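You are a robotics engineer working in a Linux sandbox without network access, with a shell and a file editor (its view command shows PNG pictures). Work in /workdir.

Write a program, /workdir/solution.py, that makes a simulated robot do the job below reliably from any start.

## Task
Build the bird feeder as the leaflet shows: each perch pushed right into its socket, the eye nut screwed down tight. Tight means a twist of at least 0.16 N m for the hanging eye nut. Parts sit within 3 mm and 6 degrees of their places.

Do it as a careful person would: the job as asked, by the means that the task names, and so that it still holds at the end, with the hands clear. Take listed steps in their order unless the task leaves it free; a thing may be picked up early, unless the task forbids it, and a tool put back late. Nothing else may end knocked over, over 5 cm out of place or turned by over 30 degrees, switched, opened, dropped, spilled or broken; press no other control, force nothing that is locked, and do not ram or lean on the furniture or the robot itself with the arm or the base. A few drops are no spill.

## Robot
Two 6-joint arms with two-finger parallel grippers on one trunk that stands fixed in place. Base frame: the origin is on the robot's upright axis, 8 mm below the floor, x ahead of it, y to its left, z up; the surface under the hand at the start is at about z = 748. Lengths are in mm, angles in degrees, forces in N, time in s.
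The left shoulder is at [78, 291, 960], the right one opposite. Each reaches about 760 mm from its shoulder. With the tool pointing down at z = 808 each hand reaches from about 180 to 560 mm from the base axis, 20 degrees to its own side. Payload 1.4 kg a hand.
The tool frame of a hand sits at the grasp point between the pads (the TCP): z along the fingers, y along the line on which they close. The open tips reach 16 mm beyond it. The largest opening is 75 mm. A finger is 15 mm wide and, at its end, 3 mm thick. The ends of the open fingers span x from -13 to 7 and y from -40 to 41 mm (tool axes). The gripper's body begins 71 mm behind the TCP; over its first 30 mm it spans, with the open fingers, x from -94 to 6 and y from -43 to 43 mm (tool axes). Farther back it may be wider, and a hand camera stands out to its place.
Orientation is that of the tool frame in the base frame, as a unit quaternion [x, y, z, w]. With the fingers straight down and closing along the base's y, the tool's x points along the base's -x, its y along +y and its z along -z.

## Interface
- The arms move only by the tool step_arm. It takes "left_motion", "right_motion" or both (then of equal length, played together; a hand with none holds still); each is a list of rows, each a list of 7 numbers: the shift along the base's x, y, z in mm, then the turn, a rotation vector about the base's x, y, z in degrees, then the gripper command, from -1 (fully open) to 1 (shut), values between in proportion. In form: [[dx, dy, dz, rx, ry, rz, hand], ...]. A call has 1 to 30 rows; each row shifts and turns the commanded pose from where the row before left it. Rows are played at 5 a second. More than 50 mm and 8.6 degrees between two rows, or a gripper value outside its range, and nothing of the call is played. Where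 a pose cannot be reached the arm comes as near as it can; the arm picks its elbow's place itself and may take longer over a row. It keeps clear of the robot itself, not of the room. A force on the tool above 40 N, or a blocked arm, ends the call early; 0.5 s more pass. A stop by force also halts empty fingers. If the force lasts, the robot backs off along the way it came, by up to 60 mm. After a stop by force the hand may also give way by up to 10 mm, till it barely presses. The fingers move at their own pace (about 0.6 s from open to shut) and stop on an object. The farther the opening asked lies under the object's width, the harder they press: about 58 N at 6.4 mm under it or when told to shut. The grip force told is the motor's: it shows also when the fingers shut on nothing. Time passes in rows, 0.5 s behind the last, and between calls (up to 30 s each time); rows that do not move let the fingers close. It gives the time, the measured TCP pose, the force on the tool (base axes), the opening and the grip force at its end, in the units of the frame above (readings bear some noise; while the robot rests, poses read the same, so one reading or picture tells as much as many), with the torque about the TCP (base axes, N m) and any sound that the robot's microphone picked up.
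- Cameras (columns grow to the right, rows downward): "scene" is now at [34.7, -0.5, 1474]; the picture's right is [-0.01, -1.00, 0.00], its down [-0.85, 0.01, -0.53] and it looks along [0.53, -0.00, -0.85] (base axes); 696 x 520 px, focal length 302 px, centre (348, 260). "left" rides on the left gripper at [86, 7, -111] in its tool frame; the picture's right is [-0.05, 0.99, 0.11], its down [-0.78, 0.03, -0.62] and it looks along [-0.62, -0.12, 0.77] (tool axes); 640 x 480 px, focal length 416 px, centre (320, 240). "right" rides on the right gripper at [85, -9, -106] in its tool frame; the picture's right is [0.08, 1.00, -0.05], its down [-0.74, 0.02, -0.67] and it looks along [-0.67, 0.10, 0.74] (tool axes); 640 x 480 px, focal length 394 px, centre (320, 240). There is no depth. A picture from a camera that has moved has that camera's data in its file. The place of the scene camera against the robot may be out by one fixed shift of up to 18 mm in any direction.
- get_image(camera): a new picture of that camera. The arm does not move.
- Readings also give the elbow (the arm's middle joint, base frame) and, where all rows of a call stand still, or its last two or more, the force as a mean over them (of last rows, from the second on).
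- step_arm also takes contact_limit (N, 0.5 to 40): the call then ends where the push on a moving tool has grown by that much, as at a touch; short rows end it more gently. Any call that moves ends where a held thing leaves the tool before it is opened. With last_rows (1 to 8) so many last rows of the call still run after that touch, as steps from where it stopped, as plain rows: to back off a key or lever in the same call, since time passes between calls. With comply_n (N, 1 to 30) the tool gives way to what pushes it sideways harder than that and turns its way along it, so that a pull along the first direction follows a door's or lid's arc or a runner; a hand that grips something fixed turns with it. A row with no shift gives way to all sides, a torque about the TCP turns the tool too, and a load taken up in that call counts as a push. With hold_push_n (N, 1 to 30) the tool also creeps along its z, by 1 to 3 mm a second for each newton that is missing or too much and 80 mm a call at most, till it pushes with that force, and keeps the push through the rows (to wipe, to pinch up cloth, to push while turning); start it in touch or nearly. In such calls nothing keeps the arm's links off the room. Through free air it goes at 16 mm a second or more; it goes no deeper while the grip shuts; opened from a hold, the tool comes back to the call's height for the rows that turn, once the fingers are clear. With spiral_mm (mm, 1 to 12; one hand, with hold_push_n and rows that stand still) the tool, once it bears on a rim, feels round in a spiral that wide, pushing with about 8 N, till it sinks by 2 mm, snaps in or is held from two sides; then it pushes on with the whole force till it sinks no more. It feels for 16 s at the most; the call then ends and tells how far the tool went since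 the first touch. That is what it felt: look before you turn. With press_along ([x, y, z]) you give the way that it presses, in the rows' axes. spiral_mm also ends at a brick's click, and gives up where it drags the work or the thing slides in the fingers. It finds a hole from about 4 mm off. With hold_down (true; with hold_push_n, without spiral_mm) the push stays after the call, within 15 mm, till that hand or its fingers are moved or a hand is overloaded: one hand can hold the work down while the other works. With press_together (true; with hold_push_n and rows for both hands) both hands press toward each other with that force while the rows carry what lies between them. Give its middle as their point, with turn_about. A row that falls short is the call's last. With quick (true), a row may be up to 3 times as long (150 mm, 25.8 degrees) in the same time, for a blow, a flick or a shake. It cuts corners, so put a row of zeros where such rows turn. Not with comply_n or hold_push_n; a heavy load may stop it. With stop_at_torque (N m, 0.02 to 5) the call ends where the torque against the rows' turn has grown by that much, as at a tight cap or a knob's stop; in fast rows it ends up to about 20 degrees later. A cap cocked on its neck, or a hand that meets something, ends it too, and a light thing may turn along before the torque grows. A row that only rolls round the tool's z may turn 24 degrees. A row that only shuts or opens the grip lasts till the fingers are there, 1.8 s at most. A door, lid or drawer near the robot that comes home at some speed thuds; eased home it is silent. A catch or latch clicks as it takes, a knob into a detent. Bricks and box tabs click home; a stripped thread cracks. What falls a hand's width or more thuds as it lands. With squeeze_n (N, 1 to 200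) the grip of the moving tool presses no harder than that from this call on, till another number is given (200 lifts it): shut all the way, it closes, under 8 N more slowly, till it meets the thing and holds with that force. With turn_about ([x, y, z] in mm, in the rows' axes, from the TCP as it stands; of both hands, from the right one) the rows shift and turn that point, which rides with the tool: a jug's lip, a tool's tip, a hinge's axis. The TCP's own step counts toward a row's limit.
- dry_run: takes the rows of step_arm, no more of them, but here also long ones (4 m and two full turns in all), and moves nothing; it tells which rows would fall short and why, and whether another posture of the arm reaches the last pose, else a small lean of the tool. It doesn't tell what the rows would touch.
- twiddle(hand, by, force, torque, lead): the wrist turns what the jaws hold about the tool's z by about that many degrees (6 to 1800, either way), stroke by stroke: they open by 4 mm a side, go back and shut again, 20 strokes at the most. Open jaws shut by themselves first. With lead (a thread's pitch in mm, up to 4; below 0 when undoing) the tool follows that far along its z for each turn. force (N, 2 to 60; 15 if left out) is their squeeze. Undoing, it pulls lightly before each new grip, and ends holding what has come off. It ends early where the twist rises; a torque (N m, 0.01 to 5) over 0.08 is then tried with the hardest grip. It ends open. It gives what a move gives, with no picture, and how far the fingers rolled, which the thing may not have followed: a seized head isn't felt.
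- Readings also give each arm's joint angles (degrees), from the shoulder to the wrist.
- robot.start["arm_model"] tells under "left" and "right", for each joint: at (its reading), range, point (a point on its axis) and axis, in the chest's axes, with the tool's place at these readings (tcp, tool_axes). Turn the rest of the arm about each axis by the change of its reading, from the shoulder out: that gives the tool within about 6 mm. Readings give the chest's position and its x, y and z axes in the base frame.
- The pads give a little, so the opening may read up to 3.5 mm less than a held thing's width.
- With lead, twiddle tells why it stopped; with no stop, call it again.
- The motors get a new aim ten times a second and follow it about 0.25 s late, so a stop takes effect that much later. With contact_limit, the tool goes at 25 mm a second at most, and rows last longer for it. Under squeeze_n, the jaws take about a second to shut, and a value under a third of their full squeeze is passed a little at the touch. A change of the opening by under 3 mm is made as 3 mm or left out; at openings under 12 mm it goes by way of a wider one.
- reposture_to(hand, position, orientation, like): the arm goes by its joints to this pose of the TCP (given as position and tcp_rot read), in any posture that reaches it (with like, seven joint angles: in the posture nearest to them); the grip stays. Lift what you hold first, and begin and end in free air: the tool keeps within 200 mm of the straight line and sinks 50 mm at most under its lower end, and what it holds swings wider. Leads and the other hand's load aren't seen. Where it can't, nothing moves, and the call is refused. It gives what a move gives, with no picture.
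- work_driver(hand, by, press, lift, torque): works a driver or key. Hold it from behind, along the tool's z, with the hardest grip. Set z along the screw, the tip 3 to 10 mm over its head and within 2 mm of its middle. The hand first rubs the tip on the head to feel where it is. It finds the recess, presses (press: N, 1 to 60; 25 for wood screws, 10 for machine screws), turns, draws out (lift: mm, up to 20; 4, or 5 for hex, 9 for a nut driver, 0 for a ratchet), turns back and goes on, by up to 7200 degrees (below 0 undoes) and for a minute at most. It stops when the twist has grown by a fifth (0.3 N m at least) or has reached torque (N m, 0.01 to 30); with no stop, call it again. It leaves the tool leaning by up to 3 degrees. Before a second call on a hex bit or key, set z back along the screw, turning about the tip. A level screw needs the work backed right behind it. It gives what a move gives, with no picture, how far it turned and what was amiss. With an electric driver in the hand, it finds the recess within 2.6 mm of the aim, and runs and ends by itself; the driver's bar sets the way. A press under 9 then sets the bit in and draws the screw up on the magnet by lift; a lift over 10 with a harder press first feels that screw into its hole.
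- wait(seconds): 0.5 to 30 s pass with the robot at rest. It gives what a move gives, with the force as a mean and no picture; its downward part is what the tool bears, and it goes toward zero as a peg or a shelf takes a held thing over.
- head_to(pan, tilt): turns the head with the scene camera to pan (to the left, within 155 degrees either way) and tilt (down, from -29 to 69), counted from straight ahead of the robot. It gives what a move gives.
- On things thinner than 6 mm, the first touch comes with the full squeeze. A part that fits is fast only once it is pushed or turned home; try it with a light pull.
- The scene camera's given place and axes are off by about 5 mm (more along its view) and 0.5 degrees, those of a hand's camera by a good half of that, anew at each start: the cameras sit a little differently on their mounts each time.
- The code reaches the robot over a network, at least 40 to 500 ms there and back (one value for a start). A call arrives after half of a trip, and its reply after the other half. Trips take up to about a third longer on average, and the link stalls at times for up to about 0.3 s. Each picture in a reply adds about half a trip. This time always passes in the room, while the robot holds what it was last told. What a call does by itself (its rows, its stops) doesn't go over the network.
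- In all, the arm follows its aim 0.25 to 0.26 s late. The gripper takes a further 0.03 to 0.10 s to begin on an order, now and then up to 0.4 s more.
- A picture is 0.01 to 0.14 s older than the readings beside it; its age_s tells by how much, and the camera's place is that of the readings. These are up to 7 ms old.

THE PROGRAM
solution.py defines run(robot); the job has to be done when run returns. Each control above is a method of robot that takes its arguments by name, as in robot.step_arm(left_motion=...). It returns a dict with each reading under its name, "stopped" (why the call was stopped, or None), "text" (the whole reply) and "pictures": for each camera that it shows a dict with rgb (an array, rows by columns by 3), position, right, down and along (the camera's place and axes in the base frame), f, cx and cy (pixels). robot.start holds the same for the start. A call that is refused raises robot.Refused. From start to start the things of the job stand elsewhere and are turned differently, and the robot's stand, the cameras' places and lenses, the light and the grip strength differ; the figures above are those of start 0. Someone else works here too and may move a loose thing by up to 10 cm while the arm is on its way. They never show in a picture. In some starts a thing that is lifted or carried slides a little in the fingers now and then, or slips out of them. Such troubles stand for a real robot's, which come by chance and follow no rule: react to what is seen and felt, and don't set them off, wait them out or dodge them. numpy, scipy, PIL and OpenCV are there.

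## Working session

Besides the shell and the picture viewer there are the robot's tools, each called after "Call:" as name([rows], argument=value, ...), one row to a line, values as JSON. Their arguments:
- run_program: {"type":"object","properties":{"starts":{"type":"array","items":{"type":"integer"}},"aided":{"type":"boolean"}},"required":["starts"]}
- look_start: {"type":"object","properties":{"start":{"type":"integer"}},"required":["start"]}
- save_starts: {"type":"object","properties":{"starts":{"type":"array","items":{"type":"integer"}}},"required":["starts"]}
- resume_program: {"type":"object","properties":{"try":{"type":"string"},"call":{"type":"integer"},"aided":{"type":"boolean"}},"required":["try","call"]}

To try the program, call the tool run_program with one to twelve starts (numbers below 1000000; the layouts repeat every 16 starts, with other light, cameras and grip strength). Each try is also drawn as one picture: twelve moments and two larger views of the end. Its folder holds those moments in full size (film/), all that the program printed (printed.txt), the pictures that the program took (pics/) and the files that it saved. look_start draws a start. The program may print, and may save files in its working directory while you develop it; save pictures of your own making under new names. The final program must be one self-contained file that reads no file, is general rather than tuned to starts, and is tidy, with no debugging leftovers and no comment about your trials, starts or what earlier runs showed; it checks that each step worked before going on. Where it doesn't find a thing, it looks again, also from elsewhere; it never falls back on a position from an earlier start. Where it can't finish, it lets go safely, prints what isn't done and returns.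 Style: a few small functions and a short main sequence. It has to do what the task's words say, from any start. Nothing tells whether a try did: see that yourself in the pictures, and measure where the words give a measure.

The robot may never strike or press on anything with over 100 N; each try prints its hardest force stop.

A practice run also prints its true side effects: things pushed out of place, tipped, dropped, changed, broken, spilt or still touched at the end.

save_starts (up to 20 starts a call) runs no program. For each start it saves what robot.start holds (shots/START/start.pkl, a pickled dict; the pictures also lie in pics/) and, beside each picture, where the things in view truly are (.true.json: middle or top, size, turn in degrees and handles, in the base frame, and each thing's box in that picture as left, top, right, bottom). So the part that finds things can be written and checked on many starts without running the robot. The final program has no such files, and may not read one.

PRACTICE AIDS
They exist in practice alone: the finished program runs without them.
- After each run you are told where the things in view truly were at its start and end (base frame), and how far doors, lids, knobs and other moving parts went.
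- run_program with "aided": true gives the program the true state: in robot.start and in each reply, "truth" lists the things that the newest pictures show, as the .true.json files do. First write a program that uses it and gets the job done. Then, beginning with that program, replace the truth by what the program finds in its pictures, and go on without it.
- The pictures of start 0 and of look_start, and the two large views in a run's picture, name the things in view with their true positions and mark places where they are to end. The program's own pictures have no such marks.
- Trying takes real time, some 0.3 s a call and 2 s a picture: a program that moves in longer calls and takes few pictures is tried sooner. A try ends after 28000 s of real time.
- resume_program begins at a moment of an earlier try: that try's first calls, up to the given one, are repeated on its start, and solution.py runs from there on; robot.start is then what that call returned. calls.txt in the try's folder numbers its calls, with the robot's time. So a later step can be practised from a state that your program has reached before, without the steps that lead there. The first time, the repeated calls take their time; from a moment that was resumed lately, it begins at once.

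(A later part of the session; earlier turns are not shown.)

```bash
cd /workdir && cat src/j_perch.py src/k_nut.py
```

```text
# ---------------------------------------------------------------- the perches

PERCH_SEAT, PERCH_TRAVEL = 63.7, 19.3
HOLD_DOWN, FIRM_PUSH = 12, 12
RING_PLAY = (0.5, 0.5, 0.2, 0.5, 0.5, 2.5)


def in_socket(world, ring, short=0):
    """The pose of a perch that points at the ring pose from its -x side and is so far short of its seat."""
    return ring @ pose(np.array([-PERCH_SEAT - short, 0, SOCKET_HEIGHT]) * world.scale)


def socket_stages(world, ring):
    return [raised(in_socket(world, ring, 40), 20), in_socket(world, ring, 30), in_socket(world, ring)]


def best_hold(world, arm, ring, points):
    """Score and grip for holding a ring pose away from its -x side, but so that the camera still sees that side."""
    grips = building_grips(world, "ring")[1]
    grips = grips[abs(azimuth(grips[:, :3, 2])) < 145]
    scores = ease(world, arm, placing_poses([ring], grips), points, WIDE_OPEN)
    best = (np.minimum(scores, 6) * (100 - abs(abs(azimuth(grips[:, :3, 2])) - 132)) + scores).argmax()
    return scores[best], grips[best]


def plan_perch(world, ring, points):
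    """Score, pushing arm, its wanted grips, the other's hold and all obstacles, for the -x socket of a ring pose."""
    plans = [(0, None, None, None, None)]
    for arm in world.arms:
        score, hold = best_hold(world, world.other(arm), ring, points)
        if score > 0:
            crowd = np.vstack([points, body_cloud(world.other(arm), [ring @ hold]), apply(ring, CLOUDS["ring"] * world.scale)])
            grips, worth = wanted_grips(world, arm, "perch", socket_stages(world, ring), crowd)
            plans.append((min(score, worth.max(initial=0)), arm, {arm: (grips, worth)}, hold, crowd))
    return max(plans, key=lambda plan: plan[0])


def line_ease(world, line, points):
    """How easily all four perches can be pushed in if they lie along this line."""
    score = 99
    for seat, side in zip(*grid((SEATS[2], SEATS[4]), (0, 180))):
        if score > 0:
            score = min(score, plan_perch(world, on_rod(world, seat) @ spin(Z, line + side - world.line), points)[0])
    return score


def choose_line(world):
    """Settles along which line the perches will lie, and makes room for the hands if there is none."""
    lines = np.arange(0, 180, 10)
    for attempt in range(8):
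        scores = np.array([line_ease(world, line, scenery(world, *world.loose("cone"))) for line in lines])
        world.line = lines[(scores * (4 + (np.roll(scores, 1) > 0) + (np.roll(scores, -1) > 0))).argmax()]
        note("LINE", world.line, scores.round().astype(int))
        if scores.max() > 2 / (1 + attempt) and plan_strokes(world, origin(on_rod(world, SEATS[-1])))[0] > 4:
            return
        make_room(world)
    raise Trouble("there is no room for the perches")


def make_room(world):
    """Drags the base to where both arms reach it, or else shifts the part that is nearest to it."""
    base = world.stack[0]
    here, shifts = origin(base.pose()) * (1, 1, 0), box(np.arange(-100, 101, 10), np.arange(-100, 101, 10), [0])
    gaps = cKDTree(scenery(world, *world.stack)[:, :2]).query(np.linspace(here + 0 * shifts, here + shifts, 6)[..., :2])[0]
    ranges = np.max([norm((here + shifts - origin(arm.mount))[:, :2], axis=1) for arm in world.arms], 0)
    costs = np.maximum(ranges, 660) + 0.1 * norm(shifts, axis=1) + 9 * np.maximum(95 - gaps[1:].min(0), 0)
    costs += 9 * np.maximum(((here + shifts + Z) @ world.area.T).max(1), 0)
    if len(world.stack) == 1 and costs.min() < costs[len(costs) // 2] - 20:
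        drag_base(world, shifts[costs.argmin()])
    else:
        nearest = min(world.loose(*set(KIT) - {"perch"}), key=lambda part: norm((part.cloud() - here)[:, :2], axis=1).min())
        relay(world, nearest, lambda place: norm((origin(place) - here)[:2]) / 20 - 12)


def drag_base(world, shift):
    base, grips = world.stack[0], building_grips(world, "base").reshape(-1, 4, 4)
    goal = pose(shift) @ base.pose()
    wanted = {arm: (grips, taking_ease(world, arm, base, goal, grips)) for arm in world.arms}
    score, arm, grip = best_grip(world, base, base.pose(), wanted)
    if score <= 0:
        raise Trouble("the base cannot be taken")
    note("DRAG", shift, score, arm.name)
    grasp(world, arm, base, grip)
    tool = pose(shift) @ arm.pose()
    bear(world, {arm: 3 * unit(shift)}, 2)
    glide(world, arm, tool, pace=6)
    bear(world, {arm: 0}, 2)
    note("dragged", difference(goal, base.pose()))
    release(world, arm, pose(np.r_[origin(base.pose())[:2], world.level]))
    look(world, arm)


def claim(world, perch, mine, theirs):
    """High for a perch that is easy to take with my grips and hard to take with the other arm's."""
    own, other = (best_grip(world, perch, perch.pose(), wanted)[0] for wanted in (mine, theirs))
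    return 3 * min(own, 3) + 0.2 * own - min(other, 5)


def facing(world, side):
    """The pose of the uppermost ring, turned so that one or the other socket lies on its -x side."""
    return world.stack[-1].pose() @ spin(Z, side)


def shortfall(world, side, perch):
    """By how much a perch stands farther out of a socket than it should."""
    return -(inv(in_socket(world, facing(world, side))) @ perch.pose())[0, 3]


def offer_perch(world, side, arm, wanted, crowd):
    """Brings a loose perch before a socket, and tells how it is turned."""
    holder = world.other(arm)
    perch = max(world.loose("perch"), key=lambda perch: claim(world, perch, wanted, {holder: wanted[arm]}))
    grip = fetch(world, perch, wanted)[1]
    stages = socket_stages(world, facing(world, side))
    turn = best_turn(world, arm, stages, grip, crowd)
    tools = placing_poses(stages, turn @ inv(perch.local()))
    make_way(world, holder, body_cloud(arm, tools))
    travel(world, arm, arm.solve(tools[0])[0])
    look(world, arm, world.stack)
    return turn


def retake_perch(world, side, arm, wanted, perch):
    """Takes hold of a perch that sticks in its socket, and tells how it is turned."""
    score, _, grip = best_grip(world, perch, perch.pose(), wanted)
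    if score <= 0:
        raise Trouble("a perch cannot be taken again")
    grasp(world, arm, perch, grip)
    local = inv(in_socket(world, facing(world, side))) @ perch.pose()
    return max(TURNS["perch"], key=lambda turn: (turn * local).sum())


def push_home(world, side, arm, turn):
    """Slides the perch down its socket and pushes it firmly home, shaking it so that it doesn't jam."""
    holder, way = world.other(arm), facing(world, side)[:3, 0]
    bear(world, {arm: 2 * way, holder: -6 * Z - 3 * way}, 3)
    glide(world, arm, carrying(arm, in_socket(world, facing(world, side)) @ turn), 4)
    note("slid", origin(inv(in_socket(world, facing(world, side))) @ arm.load.pose()))
    for _ in range(3):
        bear(world, {arm: FIRM_PUSH * way, holder: -HOLD_DOWN * Z - FIRM_PUSH * way}, 20, arm)
        note("pushed", origin(inv(in_socket(world, facing(world, side))) @ arm.load.pose()), norm(arm.force))
        bear(world, {arm: 0, holder: 0})
        note("relaxed", origin(inv(in_socket(world, facing(world, side))) @ arm.load.pose()))
        if shortfall(world, side, arm.load) < 1:
            break


def inspect_perch(world, side, arm, perch):
    """Measures from the side how deep a perch sits."""
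    world.stack[0].scatter(2)
    world.stack[-1].loosen(RING_PLAY)
    seen = look(world, world.other(arm), world.stack + [perch])[perch]
    note("oblique", shortfall(world, side, perch))
    stand_by(world, arm, origin(perch.pose()), azimuth(perch.pose()[:3, 0]))
    if not (look(world, arm, world.stack + [perch])[perch] or seen):
        world.lose(perch)
        raise Trouble("a perch is not in its socket")
    note("PERCHED", shortfall(world, side, perch), azimuth(world.stack[-1].pose()[:3, 0]))
    if shortfall(world, side, perch) > 1.3 + 0.6 * world.retries:
        raise Trouble("a perch is not home")


def fit_perch(world, side):
    """Pushes a perch into one socket of the uppermost ring, which the other hand holds against the push."""
    ring = world.stack[-1]
    begun = [part for part in world.parts if part.parent is ring and shortfall(world, side, part) > -PERCH_SEAT]
    score, arm, wanted, hold, crowd = plan_perch(world, facing(world, side), scenery(world, ring, *begun))
    if score <= 0:
        raise Trouble("there is no room to push a perch in")
    note("PERCH", side, score, arm.name)
    turn = retake_perch(world, side, arm, wanted, *begun) if begun else offer_perch(world, side, arm, wanted, crowd)
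    perch, holder = arm.load, world.other(arm)
    clasp(world, holder, ring, spin(Z, side) @ hold, 40)
    world.stack[0].scatter(0.5)
    ring.loosen(RING_PLAY)
    perch.loosen(IN_HAND)
    watch(world, arm)
    if not begun:
        glide(world, arm, carrying(arm, in_socket(world, facing(world, side), PERCH_TRAVEL + 10) @ turn), 8)
        watch(world, arm)
        enter(world, arm, lambda: in_socket(world, facing(world, side), PERCH_TRAVEL - 1) @ turn,
              turn[0, :3] * PERCH_HALF * world.scale, facing(world, side)[:3, 0], 1.2)
    push_home(world, side, arm, turn)
    release(world, arm, in_socket(world, facing(world, side)), ring, (4, 0.6, 0.6, 0, 1.5, 1.5))
    let_go(world, holder, "ring")
    inspect_perch(world, side, arm, perch)


def true_up(world):
    """Turns the upper ring until its perches lie over the lower ones."""
    lower, upper = world.stack[2], world.stack[4]
    for _ in range(4):
        error = wrap(azimuth(lower.pose()[:3, 0]) - azimuth(upper.pose()[:3, 0]), 180)
        note("TRUE UP", error)
        if abs(error) < 2:
            return
        grips = building_grips(world, "ring").reshape(-1, 4, 4)
        _, arm, grip = best_grip(world, upper, upper.pose(), {arm: (grips, 12) for arm in world.arms})
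        make_way(world, world.other(arm), body_cloud(arm, placing_poses([upper.pose()], grip)))
        clasp(world, arm, upper, grip, 25)
        glide(world, arm, upper.pose() @ spin(Z, error) @ inv(upper.pose()) @ arm.pose())
        upper.put(world.stack[0], upper.pose() @ spin(Z, error), (0.6, 0.6, 0.5, 0.2, 0.2, 3))
        lower.loosen((0, 0, 0, 0, 0, 2))
        let_go(world, arm, "ring")
        look(world, arm)
    raise Trouble("the perches are not in one line")


# ---------------------------------------------------------------- the eye nut

ROOF_TOP, EYE_OPENING, STROKE, NUT_PRESS, TIGHT = 35.4, 50, 102, 17, 0.16


def on_eye(foot, heading):
    """Tool poses that have the eye of a nut with this foot between the jaws."""
    return pose(foot) @ crossing(heading, 76, 30, 13)


def plan_strokes(world, foot):
    """Score, arm and first heading for the easiest clockwise stroke."""
    headings, plans = np.arange(-180, 180, 6), []
    for arm in world.arms:
        stages = placing_poses([np.eye(4)], on_eye(foot, headings))
        scores = ease(world, arm, stages, scenery(world, *world.stack[len(SEATS) - 1:]), EYE_OPENING)
        scores = np.min([np.roll(scores, shift) for shift in range(STROKE // 6 + 1)], 0)
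        plans.append((scores.max(), arm, headings[scores.argmax()]))
    note("STROKES", np.array([plan[::2] for plan in plans]).ravel())
    return max(plans, key=lambda plan: plan[0])


def is_tight(twists):
    """Whether the last readings exceed the twist asked for beyond doubt; the early ones show the joints' friction."""
    excess = np.array(twists) - np.clip(np.median(twists[:max(len(twists) - 8, 4)]), 0.05, 0.14)
    return excess[-8:].sum() > 8 * TIGHT or excess[-3:].sum() > 3 * (TIGHT + 0.13)


def firm_stroke(world, arm, start, end, twists):
    """Turns in short steps and reads the twist after each. The push keeps the base from turning along."""
    width = arm.opening
    bear(world, {arm: -NUT_PRESS * Z})
    for heading in np.linspace(start, end, int((start - end) / 7) + 2)[1:]:
        reply = glide(world, arm, on_eye(origin(world.stack[-1].pose()), heading))
        twists.append(arm.twist(reply))
        note("twist", heading, twists[-1], arm.opening, reply[arm.name + "_torque"][2], np.array(reply[arm.name + "_contact_force"]))
        if is_tight(twists) or arm.opening < width - 1.5:
            break
    bear(world, {arm: 0})


def stroke(world, arm, first, twists):
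    """Turns the eye by one stroke, gripping its faces or else its rim; with twists, firmly.

    The jaws come at the rim a little late, so that it can only slip forward."""
    nut = world.stack[-1]
    behind = (first - azimuth(nut.pose()[:3, 0])) % 180
    start = first - behind * (behind < 80)
    settle(world, arm, on_eye(origin(nut.pose()), start))
    set_jaws(world, arm, 0, squeeze_n=20 if twists is None else 200)
    note("STROKE", behind, arm.opening)
    if arm.opening < 3:
        raise Trouble("the jaws missed the eye")
    if twists is None:
        bear(world, {arm: -1.5 * Z}, 1)
        glide(world, arm, on_eye(origin(nut.pose()), first - STROKE))
        bear(world, {arm: 0}, 1)
    else:
        firm_stroke(world, arm, start, first - STROKE, twists)
    yaw = azimuth(arm.pose()[:3, 2]) - STROKE * (arm.opening > 15)
    nut.put(world.stack[0], pose(nut.point(0, 0, -0.25), yaw * Z), (0.3, 0.3, 0.5, 0.2, 0.2, 2))
    set_jaws(world, arm, EYE_OPENING)


def nut_gap(world):
    """Measures how far the nut stands over the roof."""
    base, roof, nut = world.stack[0], *world.stack[-2:]
    if not seek([world.view(eye) for eye in world.arms], [roof, nut], base.scatter, (1, 8)):
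        raise Trouble("the nut is not where it was")
    note("gap", nut.point(0, 0, 0)[2] - roof.point(0, 0, ROOF_TOP)[2])
    return nut.point(0, 0, 0)[2] - roof.point(0, 0, ROOF_TOP)[2]


def screw_down(world):
    """Runs the nut down in light strokes and tightens it in firm ones."""
    foot = origin(world.stack[-1].pose())
    score, arm, first = plan_strokes(world, foot)
    if score <= 0:
        raise Trouble("the nut is out of reach")
    arm.grip, twists = EYE_OPENING, []
    attend(world, arm, foot, [backed(on_eye(foot, first - 30), 70), *on_eye(foot, first - STROKE * np.array([0, 1, 0.5]))])
    for _ in range(18):
        if nut_gap(world) < 1.3:
            break
        stroke(world, arm, first, None)
    for _ in range(9):
        stroke(world, arm, first, twists)
        if nut_gap(world) < 1.6 and is_tight(twists):
            return glide(world, arm, backed(arm.pose(), 70))
    raise Trouble("the nut does not get tight")
```

```bash
cd /workdir && cat src/l_detect.py src/m_survey.py src/z_main.py; cat exp.py; cat solution.py; cat dev.py
```

```text
# ---------------------------------------------------------------- finding loose parts

# Weights on log RGB that give about 1 for a part against the table, the least that they give,
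# and the range of the part's brightness against the table.
TINTS = {"base": ((-2, 2, 0), 0.4, -9, 0.1), "roof": ((-2, 2, 0), 0.4, -9, 0.1), "ring": ((-2, 2, 0), 0.4, -9, -0.25),
         "lid": ((1.6, -1.6, 0), 0.42, -9, 0), "cone": ((0.7, 1, -1.7), -0.1, -0.2, 9), "tube": ((-3, -0.4, 3), 0.3, -0.45, 9),
         "nut": ((1.2, 1, -2.2), 0.1, -9, 0.15), "perch": ((0, 0.7, 0.7), 0, -0.5, 9)}
ODDNESS = np.float32([(-6.6, 6.6, 0), (1.65, 1.65, -3.3), (0, 2.3, 0)])


def stances(world, kind):
    """The poses in which a part can rest on the table at its origin; the usual one comes first."""
    return lying(world, kind)[None]


def centroid(polygon):
    moments = cv2.moments(polygon)
    return np.array([moments["m10"], moments["m01"]]) / (moments["m00"] + 1e-9)


def overlap(first, second, excused=0):
    common = cv2.intersectConvexConvex(first, second)[0]
    return common / max(cv2.contourArea(first) + cv2.contourArea(second) - common - excused, common + 1e-9)


class Scan:
    """A view seen as patches that stand out from the table, whose grain is taken out of the picture."""

    def __init__(self, view):
        self.view, self.world, self.camera = view, view.world, view.camera.pose()
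        self.plane = np.r_[np.c_[view.focal * np.eye(2), view.centre], [Z]] @ (inv(self.camera) @ self.world.table.pose())[:3, [0, 1, 3]]
        tones, free = np.log(cv2.GaussianBlur(view.rgb.astype(np.float32), (0, 0), 0.8) + 8), self.open_to_sight()
        spots = box(np.arange(200, 800, 7), np.arange(-600, 601, 7), [1])
        spots = spots[(spots @ self.world.area.T).max(1) < 40]
        spots = spots[sample(np.pad(np.float32(free[1:-1, 1:-1]), 1), self.pixels(spots[None]))[0] > 0.9]
        self.tones = None
        if len(spots) > 60:
            tones -= np.median(sample(tones, self.pixels(spots[None]))[0], 0)
            self.table = norm(np.diff(tones), axis=2) < 0.25
            if self.world.grain is None:
                self.world.grain = self.grain(tones, spots)
            self.tones = tones - self.bare_table(tones, free & self.table & (tones[..., 1] > -0.35))
            self.oddness = np.sqrt(cv2.GaussianBlur(((self.tones @ ODDNESS.T) ** 2).sum(2), (0, 0), 0.8))
            self.backdrop = cv2.dilate(self.wider_than(np.uint8(self.oddness > 0.35), 65), np.ones((3, 3), np.uint8)) > 0

    def pixels(self, spots):
        image = spots @ self.plane.T
        return image[..., :2] / np.maximum(image[..., 2:], 1e-3)

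    def grain(self, tones, spots):
        """The direction in which the table's colour changes least."""
        ways = spin(Z, np.arange(0, 180, 0.5))[:, None, :3, 0]
        ahead, behind = (sample(tones, self.pixels(spots + length * ways)) for length in (12, -12))
        return ways[np.minimum(norm(ahead - behind, axis=2), 0.15).mean(1).argmin(), 0]

    def bare_table(self, tones, bare):
        """The table's own colour at each pixel: the mean of the bare table along the grain."""
        layers = np.dstack([tones, bare]) * bare[..., None]
        total = sum(cv2.warpPerspective(layers, self.plane @ (np.eye(3) + np.outer(length * self.world.grain, Z)) @ inv(self.plane),
                                        bare.shape[::-1]) for length in np.r_[-75:-20:10, 25:80:10])
        return total[..., :3] / (total[..., 3:] + 0.2)

    def silhouette(self, kind, place):
        cloud = CLOUDS[kind][CLOUDS[kind][:, 2] < (12 if kind == "base" else 99)] * self.world.scale
        return cv2.convexHull(self.view.project(apply(inv(self.camera) @ place, cloud)).clip(-3000, 3000).astype(np.float32))

    def filled(self, polygon, growth=0):
        mask = cv2.fillConvexPoly(np.zeros(self.view.rgb.shape[:2], np.uint8), np.rint(polygon).astype(np.int32), 1)
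        return cv2.dilate(mask, np.ones((2 * growth + 1,) * 2, np.uint8)) > 0

    def open_to_sight(self, *ignore):
        """The pixels that neither the robot nor a known part covers."""
        covered = [self.filled(self.silhouette(part.kind, part.pose()), 1) for part in self.world.parts if part not in ignore]
        return np.isinf(self.view.robot_depth) & ~np.any(covered, 0)

    def wider_than(self, cue, width):
        """What is left of a cue where things narrower than so many millimetres are taken out."""
        size = int(width * self.view.focal / (origin(self.camera)[2] - self.world.level)) | 1
        return cv2.morphologyEx(cue, cv2.MORPH_OPEN, np.ones((size, size), np.uint8))

    def likeness(self, kind):
        likeness = self.tones @ np.float32(TINTS[kind][0])
        return likeness - self.wider_than(likeness, 12) if kind == "perch" else likeness

    def presence(self, part):
        """How well a part stands out where it is believed to be; None if that can't be seen."""
        polygon = self.silhouette(part.kind, part.pose())
        inside, around = (self.filled(polygon, growth) & self.open_to_sight(part) for growth in (0, 7))
        if self.tones is None or inside.sum() < 0.7 * cv2.contourArea(polygon) + 5 or around.sum() < inside.sum() + 20:
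            return None
        return max(np.clip(cue[inside], 0, 1).mean() - np.clip(np.median(cue[around & ~inside]), 0, 1)
                   for cue in (self.likeness(part.kind), self.oddness))

    def on_plane(self, pixel, height):
        ray = self.camera[:3, :3] @ np.r_[(pixel - self.view.centre) / self.view.focal, 1]
        return origin(self.camera) + ray * (self.world.level + height - origin(self.camera)[2]) / min(ray[2], -1e-3)

    def patches(self, kind):
        """The outlines and the strength of patches that have about a part's colour and size and lie on the table."""
        likeness, free, (_, least, darkest, brightest) = self.likeness(kind), self.open_to_sight(), TINTS[kind]
        cues = likeness, likeness * ~self.backdrop, self.oddness, self.oddness * ~self.backdrop
        for mask in [cue > level for cue in cues for level in (0.25, 0.37, 0.55, 0.8, 1.1)]:
            for contour in cv2.findContours(np.uint8(mask & free), cv2.RETR_LIST, cv2.CHAIN_APPROX_SIMPLE)[0]:
                if cv2.contourArea(contour, oriented=True) > -12:
                    continue
                polygon = cv2.convexHull(np.float32(contour + [(0.5, 0), (-0.5, 0), (0, 0.5), (0, -0.5)]).reshape(-1, 2))
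                spot = self.on_plane(centroid(polygon), 15)
                expected = self.silhouette(kind, pose(spot - 15 * Z) @ lying(self.world, kind))
                if 180 < spot[0] < 900 and abs(spot[1]) < 700 and 0.35 < cv2.contourArea(polygon) / (cv2.contourArea(expected) + 1) < 2.2:
                    inside, around = self.filled(polygon), self.filled(polygon, 6) & ~self.filled(polygon, 2)
                    strength = min(likeness[inside].mean(), 1)
                    if (strength > least and darkest < np.median(self.tones[inside, 1]) < brightest
                            and free[inside].mean() > 0.8 and self.table[around].mean() > 0.4):
                        yield polygon, strength

    def covers(self, kind, polygon, lift):
        """Poses, so high over the table, in which a part lies centred on a patch."""
        for stance in stances(self.world, kind):
            height = apply(stance, CLOUDS[kind])[:, 2].clip(0, 58).mean() + lift
            spot = self.on_plane(centroid(polygon), height)
            for yaw in {"ring": range(0, 180, 10), "perch": range(0, 180, 5), "nut": range(0, 360, 15)}.get(kind, [0]):
                place = pose(spot + (lift - height) * Z, yaw * Z) @ stance
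                yield pose(spot - self.on_plane(centroid(self.silhouette(kind, place)), height)) @ place

    def completed(self, kind, polygon, place):
        """The best overlap with a patch, and the pose for it, if the rest of the part may lie where it can't be made out."""
        blind, trials = (self.backdrop | ~self.open_to_sight()) & ~self.filled(polygon), []
        for shifted in pose(box(range(-14, 15, 7), range(-14, 15, 7), [0])) @ place:
            silhouette = self.silhouette(kind, shifted)
            trials.append((overlap(polygon, silhouette, 0.7 * np.count_nonzero(blind & self.filled(silhouette))), shifted))
        return max(trials, key=lambda trial: trial[0])

    def candidates(self, kind):
        """For the best patches, a score and the pose in which a part covers them best."""
        found, best = [], []
        for polygon, strength in self.patches(kind):
            bonus = (0.5 if kind == "perch" else 0.3) * strength
            for place in self.covers(kind, polygon, 11.7 * (kind == "perch" and strength > 0.5)):
                found.append((overlap(polygon, self.silhouette(kind, place)) + bonus, bonus, polygon, place))
        for score, bonus, polygon, place in sorted(found, key=lambda entry: -entry[0]):
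            if score > 0.65 and len(best) < 6 and all(norm(origin(place) - origin(other)) > 20 for _, other in best):
                score, place = self.completed(kind, polygon, place)
                best.append((score + bonus, place))
        return best


def in_row(world, place, others):
    """Whether another perch lies beside this place, as they do on their rest."""
    return any(abs(local[0, 0]) > 0.94 and abs(local[0, 3]) < 20 and abs(abs(local[1, 3]) - 36) < 8
               for local in [inv(place) @ other for other in others + [perch.pose() for perch in world.loose("perch")]])


def sighted(view, part, place):
    """Tells the belief that a part lies on the table in the direction in which a camera sees this place."""
    part.lay(place, 4)
    part.scatter(100)
    ray = unit(apply(inv(place), origin(view.camera.pose())))
    view.world.belief.tighten(relative_jacobian(view, part)[:3], (np.eye(3) - np.outer(ray, ray)) / 12)


def detect(view, part, standard):
    """Searches a picture for a missing part. It is taken to be at the best patch, if that is up to the standard."""
    world, scan, trials = view.world, Scan(view), []
    before, candidates = world.belief.state(), scan.candidates(part.kind) if scan.tones is not None else []
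    for score, place in candidates:
        if part.kind == "perch" and not in_row(world, place, [other for _, other in candidates]):
            score -= 0.3
        sighted(view, part, place)
        world.parts.append(part)
        trials.append((score + (fit(view, part) or 0), part.nominal, world.belief.state()))
        trace_trial(view, part, score, trials[-1][0] - score)
        world.parts.remove(part)
        world.belief.restore(before)
    score, part.nominal, state = max(trials, key=lambda trial: trial[0], default=(0, part.nominal, None))
    if score > standard:
        world.belief.restore(state)
        part.scatter(3, 6)
        world.missing.remove(part)
        world.parts.append(part)
        note("found", part.kind, score, origin(part.pose()))


# ---------------------------------------------------------------- looking round

LOOKOUTS = [(-28, 370), (-35, 220), (5, 370), (10, 220), (35, 220)]


def scan(world, arm, standard):
    """Checks the known parts in a new picture and searches it for the missing ones."""
    view = world.view(arm)
    if world.stack:
        seek_stack(world, [view], (0, 12, 50))
    shares = fit_all(view, world.parts)
    patches = Scan(view)
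    for part in world.loose():
        presence = patches.presence(part)
        if presence is not None and shares[part] is not None and (presence < 0.15 or shares[part] < 0.6):
            note("LOST", part.kind, presence, shares[part], origin(part.pose()))
            world.lose(part)
    for part in sorted(world.missing, key=lambda part: KIT.index(part.kind)):
        detect(view, part, standard)


def survey(world, thorough):
    """Looks with the head, then with the hands from above: everywhere, or until nothing is missing."""
    for standard in (1.85, 1.65, 1.45):
        for arm in world.arms:
            hover(world, arm)
        for pan in (0, 28, -28):
            world.call("head_to", pan=pan, tilt=56)
            scan(world, None, standard)
        for arm in world.arms:
            for lookout in LOOKOUTS:
                if thorough or world.missing:
                    hover(world, arm, *lookout)
                    scan(world, arm, standard)
            hover(world, arm)
        if not world.missing:
            return
        thorough = False
    raise Trouble(f"a {world.missing[0].kind} is nowhere to be seen")


def map_room(world):
    """Takes the space among the parts as free table, and fences off what lies beyond it and the perches' rest."""
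    centres = np.array([origin(part.pose())[:2] for part in world.parts], np.float32)
    world.area = ConvexHull(centres).equations
    frame = pose(world.level * Z, wrap(azimuth(world.grain) + 90, 180) * Z)
    spread = apply(inv(frame), scenery(world)[:-len(world.fixtures)])
    (near, right, _), (far, left, _) = spread.min(0) - (0, 250, 0), spread.max(0) + (60, 250, 0)
    heights = np.arange(0, 241, 40)
    fence = np.vstack([box([far], np.arange(right, left, 30), heights), box(np.arange(near, far, 30), (right, left), heights)])
    perches = np.array([perch.pose() for perch in world.loose("perch")])
    yaws = azimuth(perches[:, :3, 0])
    rest = pose(np.r_[origin(perches).mean(0)[:2], world.level], (yaws[0] + np.median(wrap(yaws - yaws[0], 180))) * Z)
    rails = box((-30, -24, 24, 30), np.arange(-78, 79, 4), [15.5])
    world.fixtures = np.vstack([PLATFORM, apply(frame, fence), apply(rest, rails)])
    world.stack = world.loose("base")
    note("ROOM", azimuth(frame[:3, 0]), world.scale, world.level)


# ---------------------------------------------------------------- the job

def put_aside(world, arm):
    """Puts the load down at a free place."""
    part, grips = arm.load, {arm: (inv(arm.load.local())[None], 12)}
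    set_down(world, arm, max(free_places(world, part, 150), key=lambda place: best_grip(world, part, raised(place, 4), grips)[0]))


def free_hands(world):
    """Takes both hands off the feeder. A load that has slipped out is missing, or else has fallen down the rod."""
    bear(world, {arm: 0 for arm in world.arms})
    for arm in sorted(world.arms, key=lambda arm: not arm.load):
        part, arm.lag = arm.load, Lag()
        if part in world.stack:
            release(world, arm, pose(np.r_[origin(part.pose())[:2], world.level]))
        elif part and arm.opening > 3:
            lift(world, arm)
        elif part:
            arm.load, seat = None, on_rod(world, SEATS[len(world.stack)])
            if norm((origin(part.pose()) - origin(seat))[:2]) > 25 or part.kind == "perch":
                world.lose(part)
            part.put(world.stack[0], pose(origin(seat), azimuth(part.pose()[:3, 0]) * Z), ON_ROD)
        if not arm.load and not arm.grip:
            set_jaws(world, arm, min(arm.opening + 30, WIDE_OPEN))
            glide(world, arm, backed(arm.pose(), 70))


def recover(world):
    """Finds again whatever has gone astray, and empties both hands."""
    free_hands(world)
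    survey(world, False)
    for arm in world.arms:
        if arm.load:
            put_aside(world, arm)


def insist(world, step, *arguments):
    """Does one step of the job, and starts it afresh after a mishap."""
    for world.retries in range(6):
        try:
            if world.retries:
                recover(world)
            return step(world, *arguments)
        except Trouble as trouble:
            note("TROUBLE", trouble)
            last = trouble
    raise last


STEPS = [
    ("finding the parts", survey, True),
    ("mapping the table", map_room),
    ("making room round the base", choose_line),
    ("cone", stack, "cone"),
    ("lower ring", stack, "ring"),
    ("first perch", fit_perch, 0),
    ("second perch", fit_perch, 180),
    ("lower tube", stack, "tube"),
    ("upper ring", stack, "ring"),
    ("third perch", fit_perch, 0),
    ("fourth perch", fit_perch, 180),
    ("lining up the perches", true_up),
    ("upper tube", stack, "tube"),
    ("lid", stack, "lid"),
    ("roof", stack, "roof"),
    ("eye nut", stack, "nut"),
    ("tightening the nut", screw_down),
]
def experiment(robot):
    w=World(robot)
    for name,step,*a in STEPS:
        note('STEP',name); insist(w,step,*a); dev.checkpoint(w,name.replace(' ','_'))
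    for arm in w.arms: hover(w,arm)
    for arm in w.arms+[None]: w.view(arm)
    note('DONE'); print('DONE')
import os; os.environ.setdefault("OMP_NUM_THREADS","1"); os.environ.setdefault("OPENBLAS_NUM_THREADS","1")
import sys; sys.dont_write_bytecode=True; sys.path.insert(0,'/workdir/tools')
def run(robot):
    import dev; S=dev.load(); ns=S.__dict__; ns['dev']=dev
    exec(compile(open('/workdir/exp.py').read(),'/workdir/exp.py','exec'),ns)
    try: ns['experiment'](dev.rig(S,robot))
    except Exception:
        import traceback; S.note(traceback.format_exc()); print(traceback.format_exc().splitlines()[-1])cat: dev.py: No such file or directory
```

```bash
cd /workdir && cat tools/dev.py; cat tools/refit.py; cat tmp/fg2.py; cat ed.py; ls tools; cat tools/mall.sh
```

```text
"""development loader: executes src/*.py into one module 'sol' (picklable)"""
import sys,glob,types,pickle,os
def source(upto='z'):
    return ''.join(open(f).read() for f in sorted(glob.glob('/workdir/src/[a-z]_*.py')) if os.path.basename(f)[0]<=upto)
def load():
    m=types.ModuleType('sol'); sys.modules['sol']=m; m.trace=m.trace_trial=m.trace_all=lambda *a:None; m.note=lambda *a,**k:None
    for f in sorted(glob.glob('/workdir/src/[a-z]_*.py')): exec(compile(open(f).read(),f,'exec'),m.__dict__)
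    return m
KIND={'feeder base':'base','seed cone':'cone','port ring':'ring','seed tube':'tube','tube lid':'lid','rain roof':'roof','wooden perch':'perch','hanging eye nut':'nut'}
ORDER=['base','roof','ring','lid','cone','tube','nut','perch']
def things(start):
    import json; seen={}
    for c in('scene','left','right'):
        for t in json.load(open(f'/workdir/shots/{start}/pics/000_{c}.true.json'))['things']: seen[t['name'],tuple(t['centre'])]=t
    return list(seen.values())
def seed(S,w,th,noise=0,sig=3):
    import numpy as np
    base=[t for t in th if t['name']=='feeder base'][0]; s=base['size'][2]/247; z0=base['foot_top_z'][0]; dz=w.level-z0
    for k in ORDER:
        for t in th:
            if KIND.get(t['name'])!=k: continue
            c=np.array(t['centre'],float)+[*w.rng.normal(size=2)*noise,dz]; sp=[sig,sig,.05,.02,.02,0]
            T=S.pose([*c[:2],w.level],(0,0,t['yaw']))
            if k=='ring': sp[5]=5
            if k=='perch': T=S.pose(c,(0,0,t['yaw'])); sp=[sig,sig,1.5,0,.5,4]
            if k=='nut': T=S.pose(c,(0,0,t['yaw']))@S.spin(S.X,106)@S.slide(S.Z,-22*s); sp=[sig,1,sig,3,6,3]
            w.parts.append(S.Part(w,k,T,sp))
def overlay(S,view,part,rows,im=None,k=2):
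    import cv2,numpy as np
    if im is None:
        im=view.rgb.copy(); e=cv2.morphologyEx(np.isfinite(view.robot_depth).astype(np.uint8),cv2.MORPH_GRADIENT,np.ones((2,2),np.uint8)); im[e>0]=(255,128,0)
        im=cv2.resize(im,None,fx=k,fy=k,interpolation=cv2.INTER_CUBIC)
    if part is not None and len(rows):
        px,n,_=view.outline(part,rows); d,t=view.match(px,n,2)
        for u,a,b in zip(px,d,t): cv2.circle(im,tuple(np.rint((u+.5)*k-.5).astype(int)),1,(0,255,255) if abs(a)<1 and b>.3 else (255,0,255),-1)
    return im
def dots(view,px,ok,im=None,k=2):
    import cv2,numpy as np
    if im is None: im=overlay(None,view,None,[])
    for u,a in zip(px,ok): cv2.circle(im,tuple(np.rint((u+.5)*k-.5).astype(int)),1,(0,255,255) if a else (255,0,255),-1)
    return im
class Spy:
    """wraps the robot: numbers calls, logs replies"""
    def __init__(s,robot,n0=0): s.r=robot; s.start=robot.start; s.Refused=robot.Refused; s.n=n0; s.last=robot.start; s.t=0; s.truth={}; s.w0=__import__("time").time(); s.cap=6000
    def __getattr__(s,name):
        def f(**k):
            import time
            if time.time()-s.w0>s.cap: raise SystemError('dev cap')
            r=getattr(s.r,name)(**k); s.n+=1
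            if 'left_position' in r: s.last=r; s.t=r.get('t',0)
            s.any=r
            with open('log.pkl','ab') as fh: pickle.dump((s.n,name,k,{a:(b if a!='pictures' else {c:{x:y for x,y in p.items() if x!='rgb'} for c,p in b.items()}) for a,b in r.items()}),fh)
            return r
        return f
def rig(S,robot,draw=True):
    import numpy as np,cv2,time
    np.set_printoptions(suppress=True,linewidth=200,precision=2)
    spy=Spy(robot); t0=time.time()
    def note(*a):
        with open('notes.txt','a') as fh: print(f'[{spy.n} t{spy.t:.0f} w{time.time()-t0:.0f}]',*[round(float(x),2) if isinstance(x,(float,np.floating)) else x for x in a],file=fh)
    cur={}; note0=note
    def flush():
        for v,c in list(cur.items()):
            del cur[v]; note0(f'  look{v.n}',v.name,' '.join(c['txt']))
            if draw:
                im=None
                for part,(px,ok) in c['rows'].items(): im=dots(v,px,ok,im)
                if im is not None: cv2.imwrite(f'o{v.n:04d}.jpg',im[...,::-1],[1,85])
    def note(*a): flush(); note0(*a)
    last={}
    def trace(view,part,rows,share,sur):
        px,n,_=view.outline(part,rows); d,t=view.match(px,n,2); last.setdefault((view.n,part),[]).append((share,sur,px,(abs(d)<1)&(t>.3)))
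    def trace_all(view,shares,count):
        c=cur.setdefault(view,dict(txt=[],rows={}))
        for part,s in shares.items():
            L=last.get((view.n,part))
            if s is None or not L: continue
            share,sur,px,ok=min(L,key=lambda e:abs(e[0]-s)) if s else max(L,key=lambda e:e[0])
            c['txt'].append(f'{part.kind}:{share:.2f}/{sur:.0f}'.replace(':0.',':.')+'!'*(not s)); c['rows'][part]=px,ok
        for k in [k for k in last if k[0]<view.n-3]: del last[k]
    S.trace_all=trace_all
    view0=S.World.view
    def view(w,arm=None):
        v=view0(w,arm); v.n,v.name=spy.n,arm.name if arm else 'scene'
        if draw:
            import zlib; w.robot=None
            with open('views.pkl','ab') as fh: pickle.dump((v.n,v.name,zlib.compress(pickle.dumps(w),1)),fh)
            w.robot=spy
        return v
    S.note,S.trace,S.World.view=note,trace,view
    return spy
def checkpoint(w,name,**extra):
    spy=w.robot; w.robot=None
    with open(f'ck_{name}.pkl','wb') as fh: pickle.dump((w,spy.n,extra),fh)
    w.robot=spy; sys.modules['sol'].note('CHECKPOINT',name,'call',spy.n)
def restore(spy,path):
    w,n,extra=pickle.load(open(path,'rb')); w.robot=spy; spy.n=n
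    for a in w.arms:
        if not hasattr(a,'lag'): a.lag=sys.modules['sol'].Lag()
    return w,extra
def topdown(S,w,ghost=(),k=.45):
    """top view: x up, y left"""
    import cv2,numpy as np
    im=np.full((int(950*k),int(1500*k),3),255,np.uint8); f=lambda p:np.c_[(750-p[:,1])*k,(950-p[:,0])*k].astype(np.int32)
    for q in f(w.fixtures): cv2.circle(im,tuple(q),1,(150,150,150),-1)
    col=dict(base=(0,100,0),roof=(0,170,0),ring=(0,60,0),lid=(0,0,220),cone=(0,200,220),tube=(220,180,120),nut=(0,120,200),perch=(40,70,140))
    for p in w.parts: cv2.fillConvexPoly(im,cv2.convexHull(f(p.cloud())),col[p.kind])
    for a,q,c in [(a,a.joints,(0,0,0)) for a in w.arms]+[(a,q,(255,0,255)) for a,q in ghost]:
        for h,fr in a.pieces(q,a.opening): cv2.polylines(im,[cv2.convexHull(f(S.apply(fr,h.corners)))],True,c,1)
    return im
import sys,pickle,glob,cv2,os; sys.path.insert(0,'/workdir/tools'); from jj import *
np.set_printoptions(precision=2,suppress=True,linewidth=200)
def files(d): return [f for f in sorted(glob.glob(d+'/pics/*.png'),key=lambda f:int(os.path.basename(f).split('_')[0])) if '/000_' not in f]
def pictures(d):
    L=[(n,k['camera'],r['pictures'][k['camera']]) for n,c,k,r in log(d) if c=='get_image']
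    return [(n,name,dict(p,file=f)) for (n,name,p),f in zip(L,files(d)[-len(L):])]
def viewof(w,name,p):
    p=dict(p,rgb=cv2.imread(p['file'])[...,::-1].copy())
    arm={a.name:a for a in w.arms}.get(name)
    if arm: arm.follow(S.camera_pose(p)@S.inv(arm.camera_mount))
    else: w.head.nominal=S.camera_pose(p)
    return S.View(w,p,arm.camera if arm else w.head)
def worlds(d):
    import zlib; V={}
    with open(d+'/views.pkl','rb') as f:
        while 1:
            try: n,name,z=pickle.load(f); V[n]=z
            except EOFError: return lambda n: pickle.loads(zlib.decompress(V[n]))
def notes(d):
    import re; return [(int(m[1]),m[2]) for l in open(d+'/notes.txt') for m in [re.match(r'\[(\d+) \S+ \S+ (.*)',l)] if m]
import sys,types; sys.path.insert(0,'/workdir/tools'); from refit import *
from scipy.optimize import least_squares
from mont import mont
V=np.array([(-42,0,-35),(-10,0,13),(-4.2,0,16),(5,0,16),(6.2,2.6,15.5),(7,6.5,-14),(7,16.5,-38.)]); C=[24,3,6,2,12,14]
free=[(0,1),(0,2),(1,0),(2,0),(4,1),(5,0),(5,1),(5,2),(6,0),(6,1)]
def rows_of(V,half=37.5):
    p=S.subdivided(V,C)+half*S.Y; r=np.c_[p,np.gradient(p,axis=0),p-p.mean(0),np.ones(len(p))]
    return np.vstack([r,r*(1,-1,1,1,-1,1,1,-1,1,1)])
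starts=[pickle.load(open(f,'rb')) for f in sorted(glob.glob('/workdir/shots/*/start.pkl'))]
half=38
for it in range(4):
    D=[]; rows=rows_of(V,half); sh=[]
    for s in starts:
        w=S.World(types.SimpleNamespace(start=s)); w.belief.fade([w.growth],[0],0)
        for a in w.arms:
            v=S.View(w,s['pictures'][a.name],a.camera); j=types.SimpleNamespace(kind='perch',pose=a.pose,shape=a.pose,jacobian=a.jacobian)
            J=S.relative_jacobian(v,j); prior=w.belief.mean; S.search(v,j,rows,J); info,share=S.refine(v,j,rows,J,prior)
            px,n,_=v.outline(j,rows); o,t=v.match(px,n,5 if it<2 else 2); sh.append(share)
            D.append((v,a.camera_mount,w.belief.mean[a.camera.index].copy(),px+n*o[:,None],n,t*(share>.5),px))
    def res(x):
        U=V.copy()
        for k,f in enumerate(free): U[f]+=x[k]
        P=rows_of(U,half)[:,:3]; out=[x[:len(free)+1]/3]
        for (v,M,e0,q,n,t,_),e in zip(D,x[len(free)+1:].reshape(-1,6)):
            u=v.project(S.apply(S.inv(M@S.pose(*(e0+e).reshape(2,3))),P)); out+=[((u-q)*n).sum(1)*t,(e0+e)/(2.5,2.5,3.5,.3,.3,.3)]
        return np.concatenate(out)
    r=least_squares(res,np.zeros(len(free)+1+6*len(D)),loss='soft_l1',max_nfev=6)
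    for k,f in enumerate(free): V[f]+=r.x[k]
    E=np.array([d[2] for d in D])
    print(it,V.round(1).tolist(),round(half,2),np.sort(sh)[[0,1,2,5,22]],'mean',E.mean(0),'sd',E.std(0))
ims=[]
for i in np.argsort(sh)[[0,1,10,30]]:
    v=D[i][0]; im=cv2.resize(v.rgb,None,fx=2,fy=2,interpolation=cv2.INTER_CUBIC)
    for q in D[i][-1]: cv2.circle(im,tuple(np.rint((q+.5)*2-.5).astype(int)),1,(0,255,255),-1)
    ims.append(im[::-1,::-1][350:700,290:990])
mont(ims,'tmp/m.png',2)
def sub(f,a,b,n=1):
    f='/workdir/src/'+f if '/' not in f else f
    s=open(f).read(); assert s.count(a)>=1,(f,a); open(f,'w').write(s.replace(a,b) if n==0 else s.replace(a,b,n))
def between(f,a,b,new):
    f='/workdir/src/'+f if '/' not in f else f
    s=open(f).read(); i=s.index(a); j=s.index(b,i) if b else len(s); open(f,'w').write(s[:i]+new+s[j:])
aid.py
ba.py
ba2.py
bench.py
boxpnp.py
common.py
creep.py
dev.py
dz.py
ed.py
em.py
em2.py
em3.py
em4.py
far.py
fin.py
jd.py
jj.py
jl.py
kin.py
lag.py
lagfit.py
lib0.py
mall.sh
mock.py
mont.py
n.sh
nut.py
ov.py
plot.py
pp.py
refit.py
sl.py
snd.py
stiff.py
study.py
study2.py
t1.py
t2.py
tab.py
tp.py
tr.py
vis.py
why.py
#!/bin/bash
# runs the mock on the given starts and prints one line each
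export OMP_NUM_THREADS=1 OPENBLAS_NUM_THREADS=1
cd /workdir; echo "$@" | tr ' ' '\n' | xargs -P2 -I{} sh -c 'python tools/mock.py {} > tmp/mock_{}.txt 2>&1'
for k in "$@"; do f=tmp/mock/$k/notes.txt
echo "$k: $(grep LINE $f | tail -1 | cut -d' ' -f5- | tr -s ' ') R:$(grep RELAY $f | cut -d' ' -f5 | tr '\n' ' ')$(grep -c DRAG $f) $(grep -E 'STEP|DONE' $f | tail -1) $(tail -1 tmp/mock_$k.txt | cut -c1-80)"; rm tmp/mock_$k.txt; done
```

```bash
cd /workdir && cat tools/mock.py; cat tools/aid.py; cat tools/ov.py; cat tools/n.sh
```

```text
"""kinematic stand-in for the robot; python tools/mock.py [start] runs exp.py against it"""
import sys,pickle,os,numpy as np; sys.path.insert(0,'/workdir/tools')
import dev
from scipy.spatial.transform import Rotation
class Mock:
    class Refused(Exception): pass
    def __init__(s,S,start): s.S=S; s.start=pickle.load(open(f'/workdir/shots/{start}/start.pkl','rb')); s.w=None; s.t=0; s.q={}; s.th=dev.things(start); s.tq=0
    def reply(s):
        r=dict(s.start,t=s.t,stopped=None,text='t',pictures={},truth=s.th)
        for a in s.w.arms:
            T=s.S.link_frames(a.mount,s.q.get(a.name,a.joints))[-1]; r[a.name+'_position']=T[:3,3].tolist(); r[a.name+'_tcp_rot']=Rotation.from_matrix(T[:3,:3]).as_quat().tolist(); r[a.name+'_grip_width']=a.grip if a.grip>0 else s.width(a)
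        if any(a.force[2]<-14 for a in s.w.arms): s.tq+=1
        r['left_torque']=r['right_torque']=[0,0,.1+.04*max(0,s.tq-30)]
        return r
    def width(s,a):
        p=a.load or getattr(a,'target',None)
        return dict(base=6,perch=7,nut=19,cone=14,ring=57,tube=57,lid=17,roof=22)[p.kind]*s.w.scale if len(s.w.stack)<9 else 6
    def step_arm(s,**k):
        S=s.S
        for a in s.w.arms:
            rows=k.get(a.name+'_motion')
            if not rows: continue
            rows=np.array(rows); assert len(rows)<=30 and np.linalg.norm(rows[:,:3],axis=1).max()<50 and np.linalg.norm(rows[:,3:6],axis=1).max()<8.6
            T=s.aims.setdefault(a.name,a.reading(s.start)); q=s.q.get(a.name,a.joints)
            for row in rows:
                T=S.nudged(T,row[:6]); c=S.joint_angles(a.mount,T)[0]
                q=np.clip(q,c-a.lag.predict(q,np.ones(6)),c-a.lag.predict(q,-np.ones(6)))
            if len(rows)>3 and (rows[-2,:6]@rows[-1,:6]<0) and (rows[-2,:6]@rows[-3,:6]<0): q=c-a.lag.predict(q,0)
            s.aims[a.name]=T; s.q[a.name]=q
        s.t+=len(k.get('left_motion') or k['right_motion'])*.2+.7; return s.reply()
    aims=None
    def dry_run(s,**k): return dict(text="ok")
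    def wait(s,**k): return s.reply()
    def head_to(s,**k): return s.reply()
    def get_image(s,camera):
        p=dict(s.start['pictures'][camera]); s.t+=.3
        for a in s.w.arms:
            if a.name==camera:
                T=s.S.link_frames(a.mount,a.joints)[-1]@a.camera_mount; p.update(position=T[:3,3],right=T[:3,0],down=T[:3,1],along=T[:3,2])
        return dict(s.reply(),pictures={camera:p})
def setup(start,quiet=False):
    S=dev.load(); m=Mock(S,start); m.aims={}; S.dev=dev
    call=S.World.call; view=S.World.view
    def c(w,*a,**k): m.w=w; return call(w,*a,**k)
    def v(w,*a,**k): m.w=w; return view(w,*a,**k)
    S.yielding=lambda q,f:0*q; S.enter=lambda w,a,place,lead,way,tol:S.settle(w,a,S.carrying(a,S.slide(way,5)@place()))
    clasp=S.clasp
    def cl(w,a,p,*x): a.target=p; return clasp(w,a,p,*x)
    S.clasp=cl
    init=S.World.__init__
    def i(w,r):
        init(w,r); b=[t for t in m.th if t['name']=='feeder base'][0]; w.belief.mean[w.growth]=b['size'][2]/247-1; w.belief.mean[w.table.index[2]]=b['foot_top_z'][0]-745
    S.World.__init__=i; S.View.__init__=lambda v,w,p,c:setattr(v,'world',w)
    S.World.call,S.World.view=c,v; S.fit=lambda *a,**k:1.; exec(open('/workdir/tools/aid.py').read(),S.__dict__)
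    os.makedirs(f'/workdir/tmp/mock/{start}',exist_ok=True); os.chdir(f'/workdir/tmp/mock/{start}')
    for f in ('notes.txt','log.pkl'):
        if os.path.exists(f): os.remove(f)
    return S,m
if __name__=='__main__':
    S,m=setup(int(sys.argv[1]) if len(sys.argv)>1 else 3)
    dev.checkpoint=lambda *a,**k:None
    exec(compile(open('/workdir/exp.py').read(),'/workdir/exp.py','exec'),S.__dict__)
    try: S.experiment(dev.rig(S,m,False))
    finally: print(''.join(l[:170].rstrip()+'\n' for l in open('notes.txt').readlines() if 'look' not in l)[-int(os.environ.get('N',1500)):])
"""truth-based stand-in for scan; used by the mock only"""
def truth_pose(w,t):
    k=dev.KIND[t['name']]; c=np.array(t['centre'],float); s=w.scale
    if k=='perch': return pose(c,(0,0,t['yaw']))
    if k=='nut': return pose(c,(0,0,t['yaw']))@spin(X,106)@slide(Z,-22*s)
    return pose([*c[:2],t['foot_top_z'][0]],(0,0,t['yaw']))
def scan(w,arm,standard):
    th=w.robot.r.th; w.grain=spin(Z,wrap([t for t in th if t['name']=='perch rest'][0]['yaw'],90)+90)[:3,0]
    for part in list(w.missing):
        for t in th:
            if dev.KIND.get(t['name'])!=part.kind: continue
            T=truth_pose(w,t)
            if any(p.kind==part.kind and norm(origin(p.pose())-origin(T))<22 for p in w.parts): continue
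            part.lay(T,1); w.missing.remove(part); w.parts.append(part); break
import sys; sys.path.insert(0,'/workdir/tools'); from mont import mont
from PIL import Image, ImageDraw
import numpy as np,glob,argparse
a=argparse.ArgumentParser(); a.add_argument('run'); a.add_argument('n',nargs='+',type=int); a.add_argument('-k',default='240,260,1040,960'); a.add_argument('-s',type=float,default=.75); a.add_argument('-c',type=int,default=3); a.add_argument('-raw',action='store_true'); a=a.parse_args()
d=glob.glob(f'/workdir/runs/{a.run}*')[0]; ims=[]
for n in a.n:
    f=f'{d}/o{n:04d}.jpg'
    if a.raw or not glob.glob(f):
        from refit import pictures; f=min(pictures(d),key=lambda x:abs(x[0]-n))[2]['file']; im=Image.open(f).convert('RGB'); im=im.resize((im.width*2,im.height*2),Image.BICUBIC)
    else: im=Image.open(f)
    if im.width==1280: im=im.rotate(180)
    im=im.crop(tuple(map(int,a.k.split(',')))); im=im.resize((int(im.width*a.s),int(im.height*a.s)),Image.LANCZOS); ImageDraw.Draw(im).text((4,4),str(n),fill=(255,0,255),font_size=20); ims.append(np.array(im))
mont(ims,'/workdir/tmp/m.png',a.c)
#!/bin/bash
# n.sh run start from to [width] [exclude]: notes between two call numbers
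awk -v a=$3 -v b=$4 '/^\[[0-9]+ t/{n=substr($1,2)+0; if(n>=a&&n<=b){$2="";$3="";print}}' /workdir/runs/$1_start$2/notes.txt | tr -s ' ' | grep -vE "${6:-zzzz}" | cut -c2-${5:-140}
```

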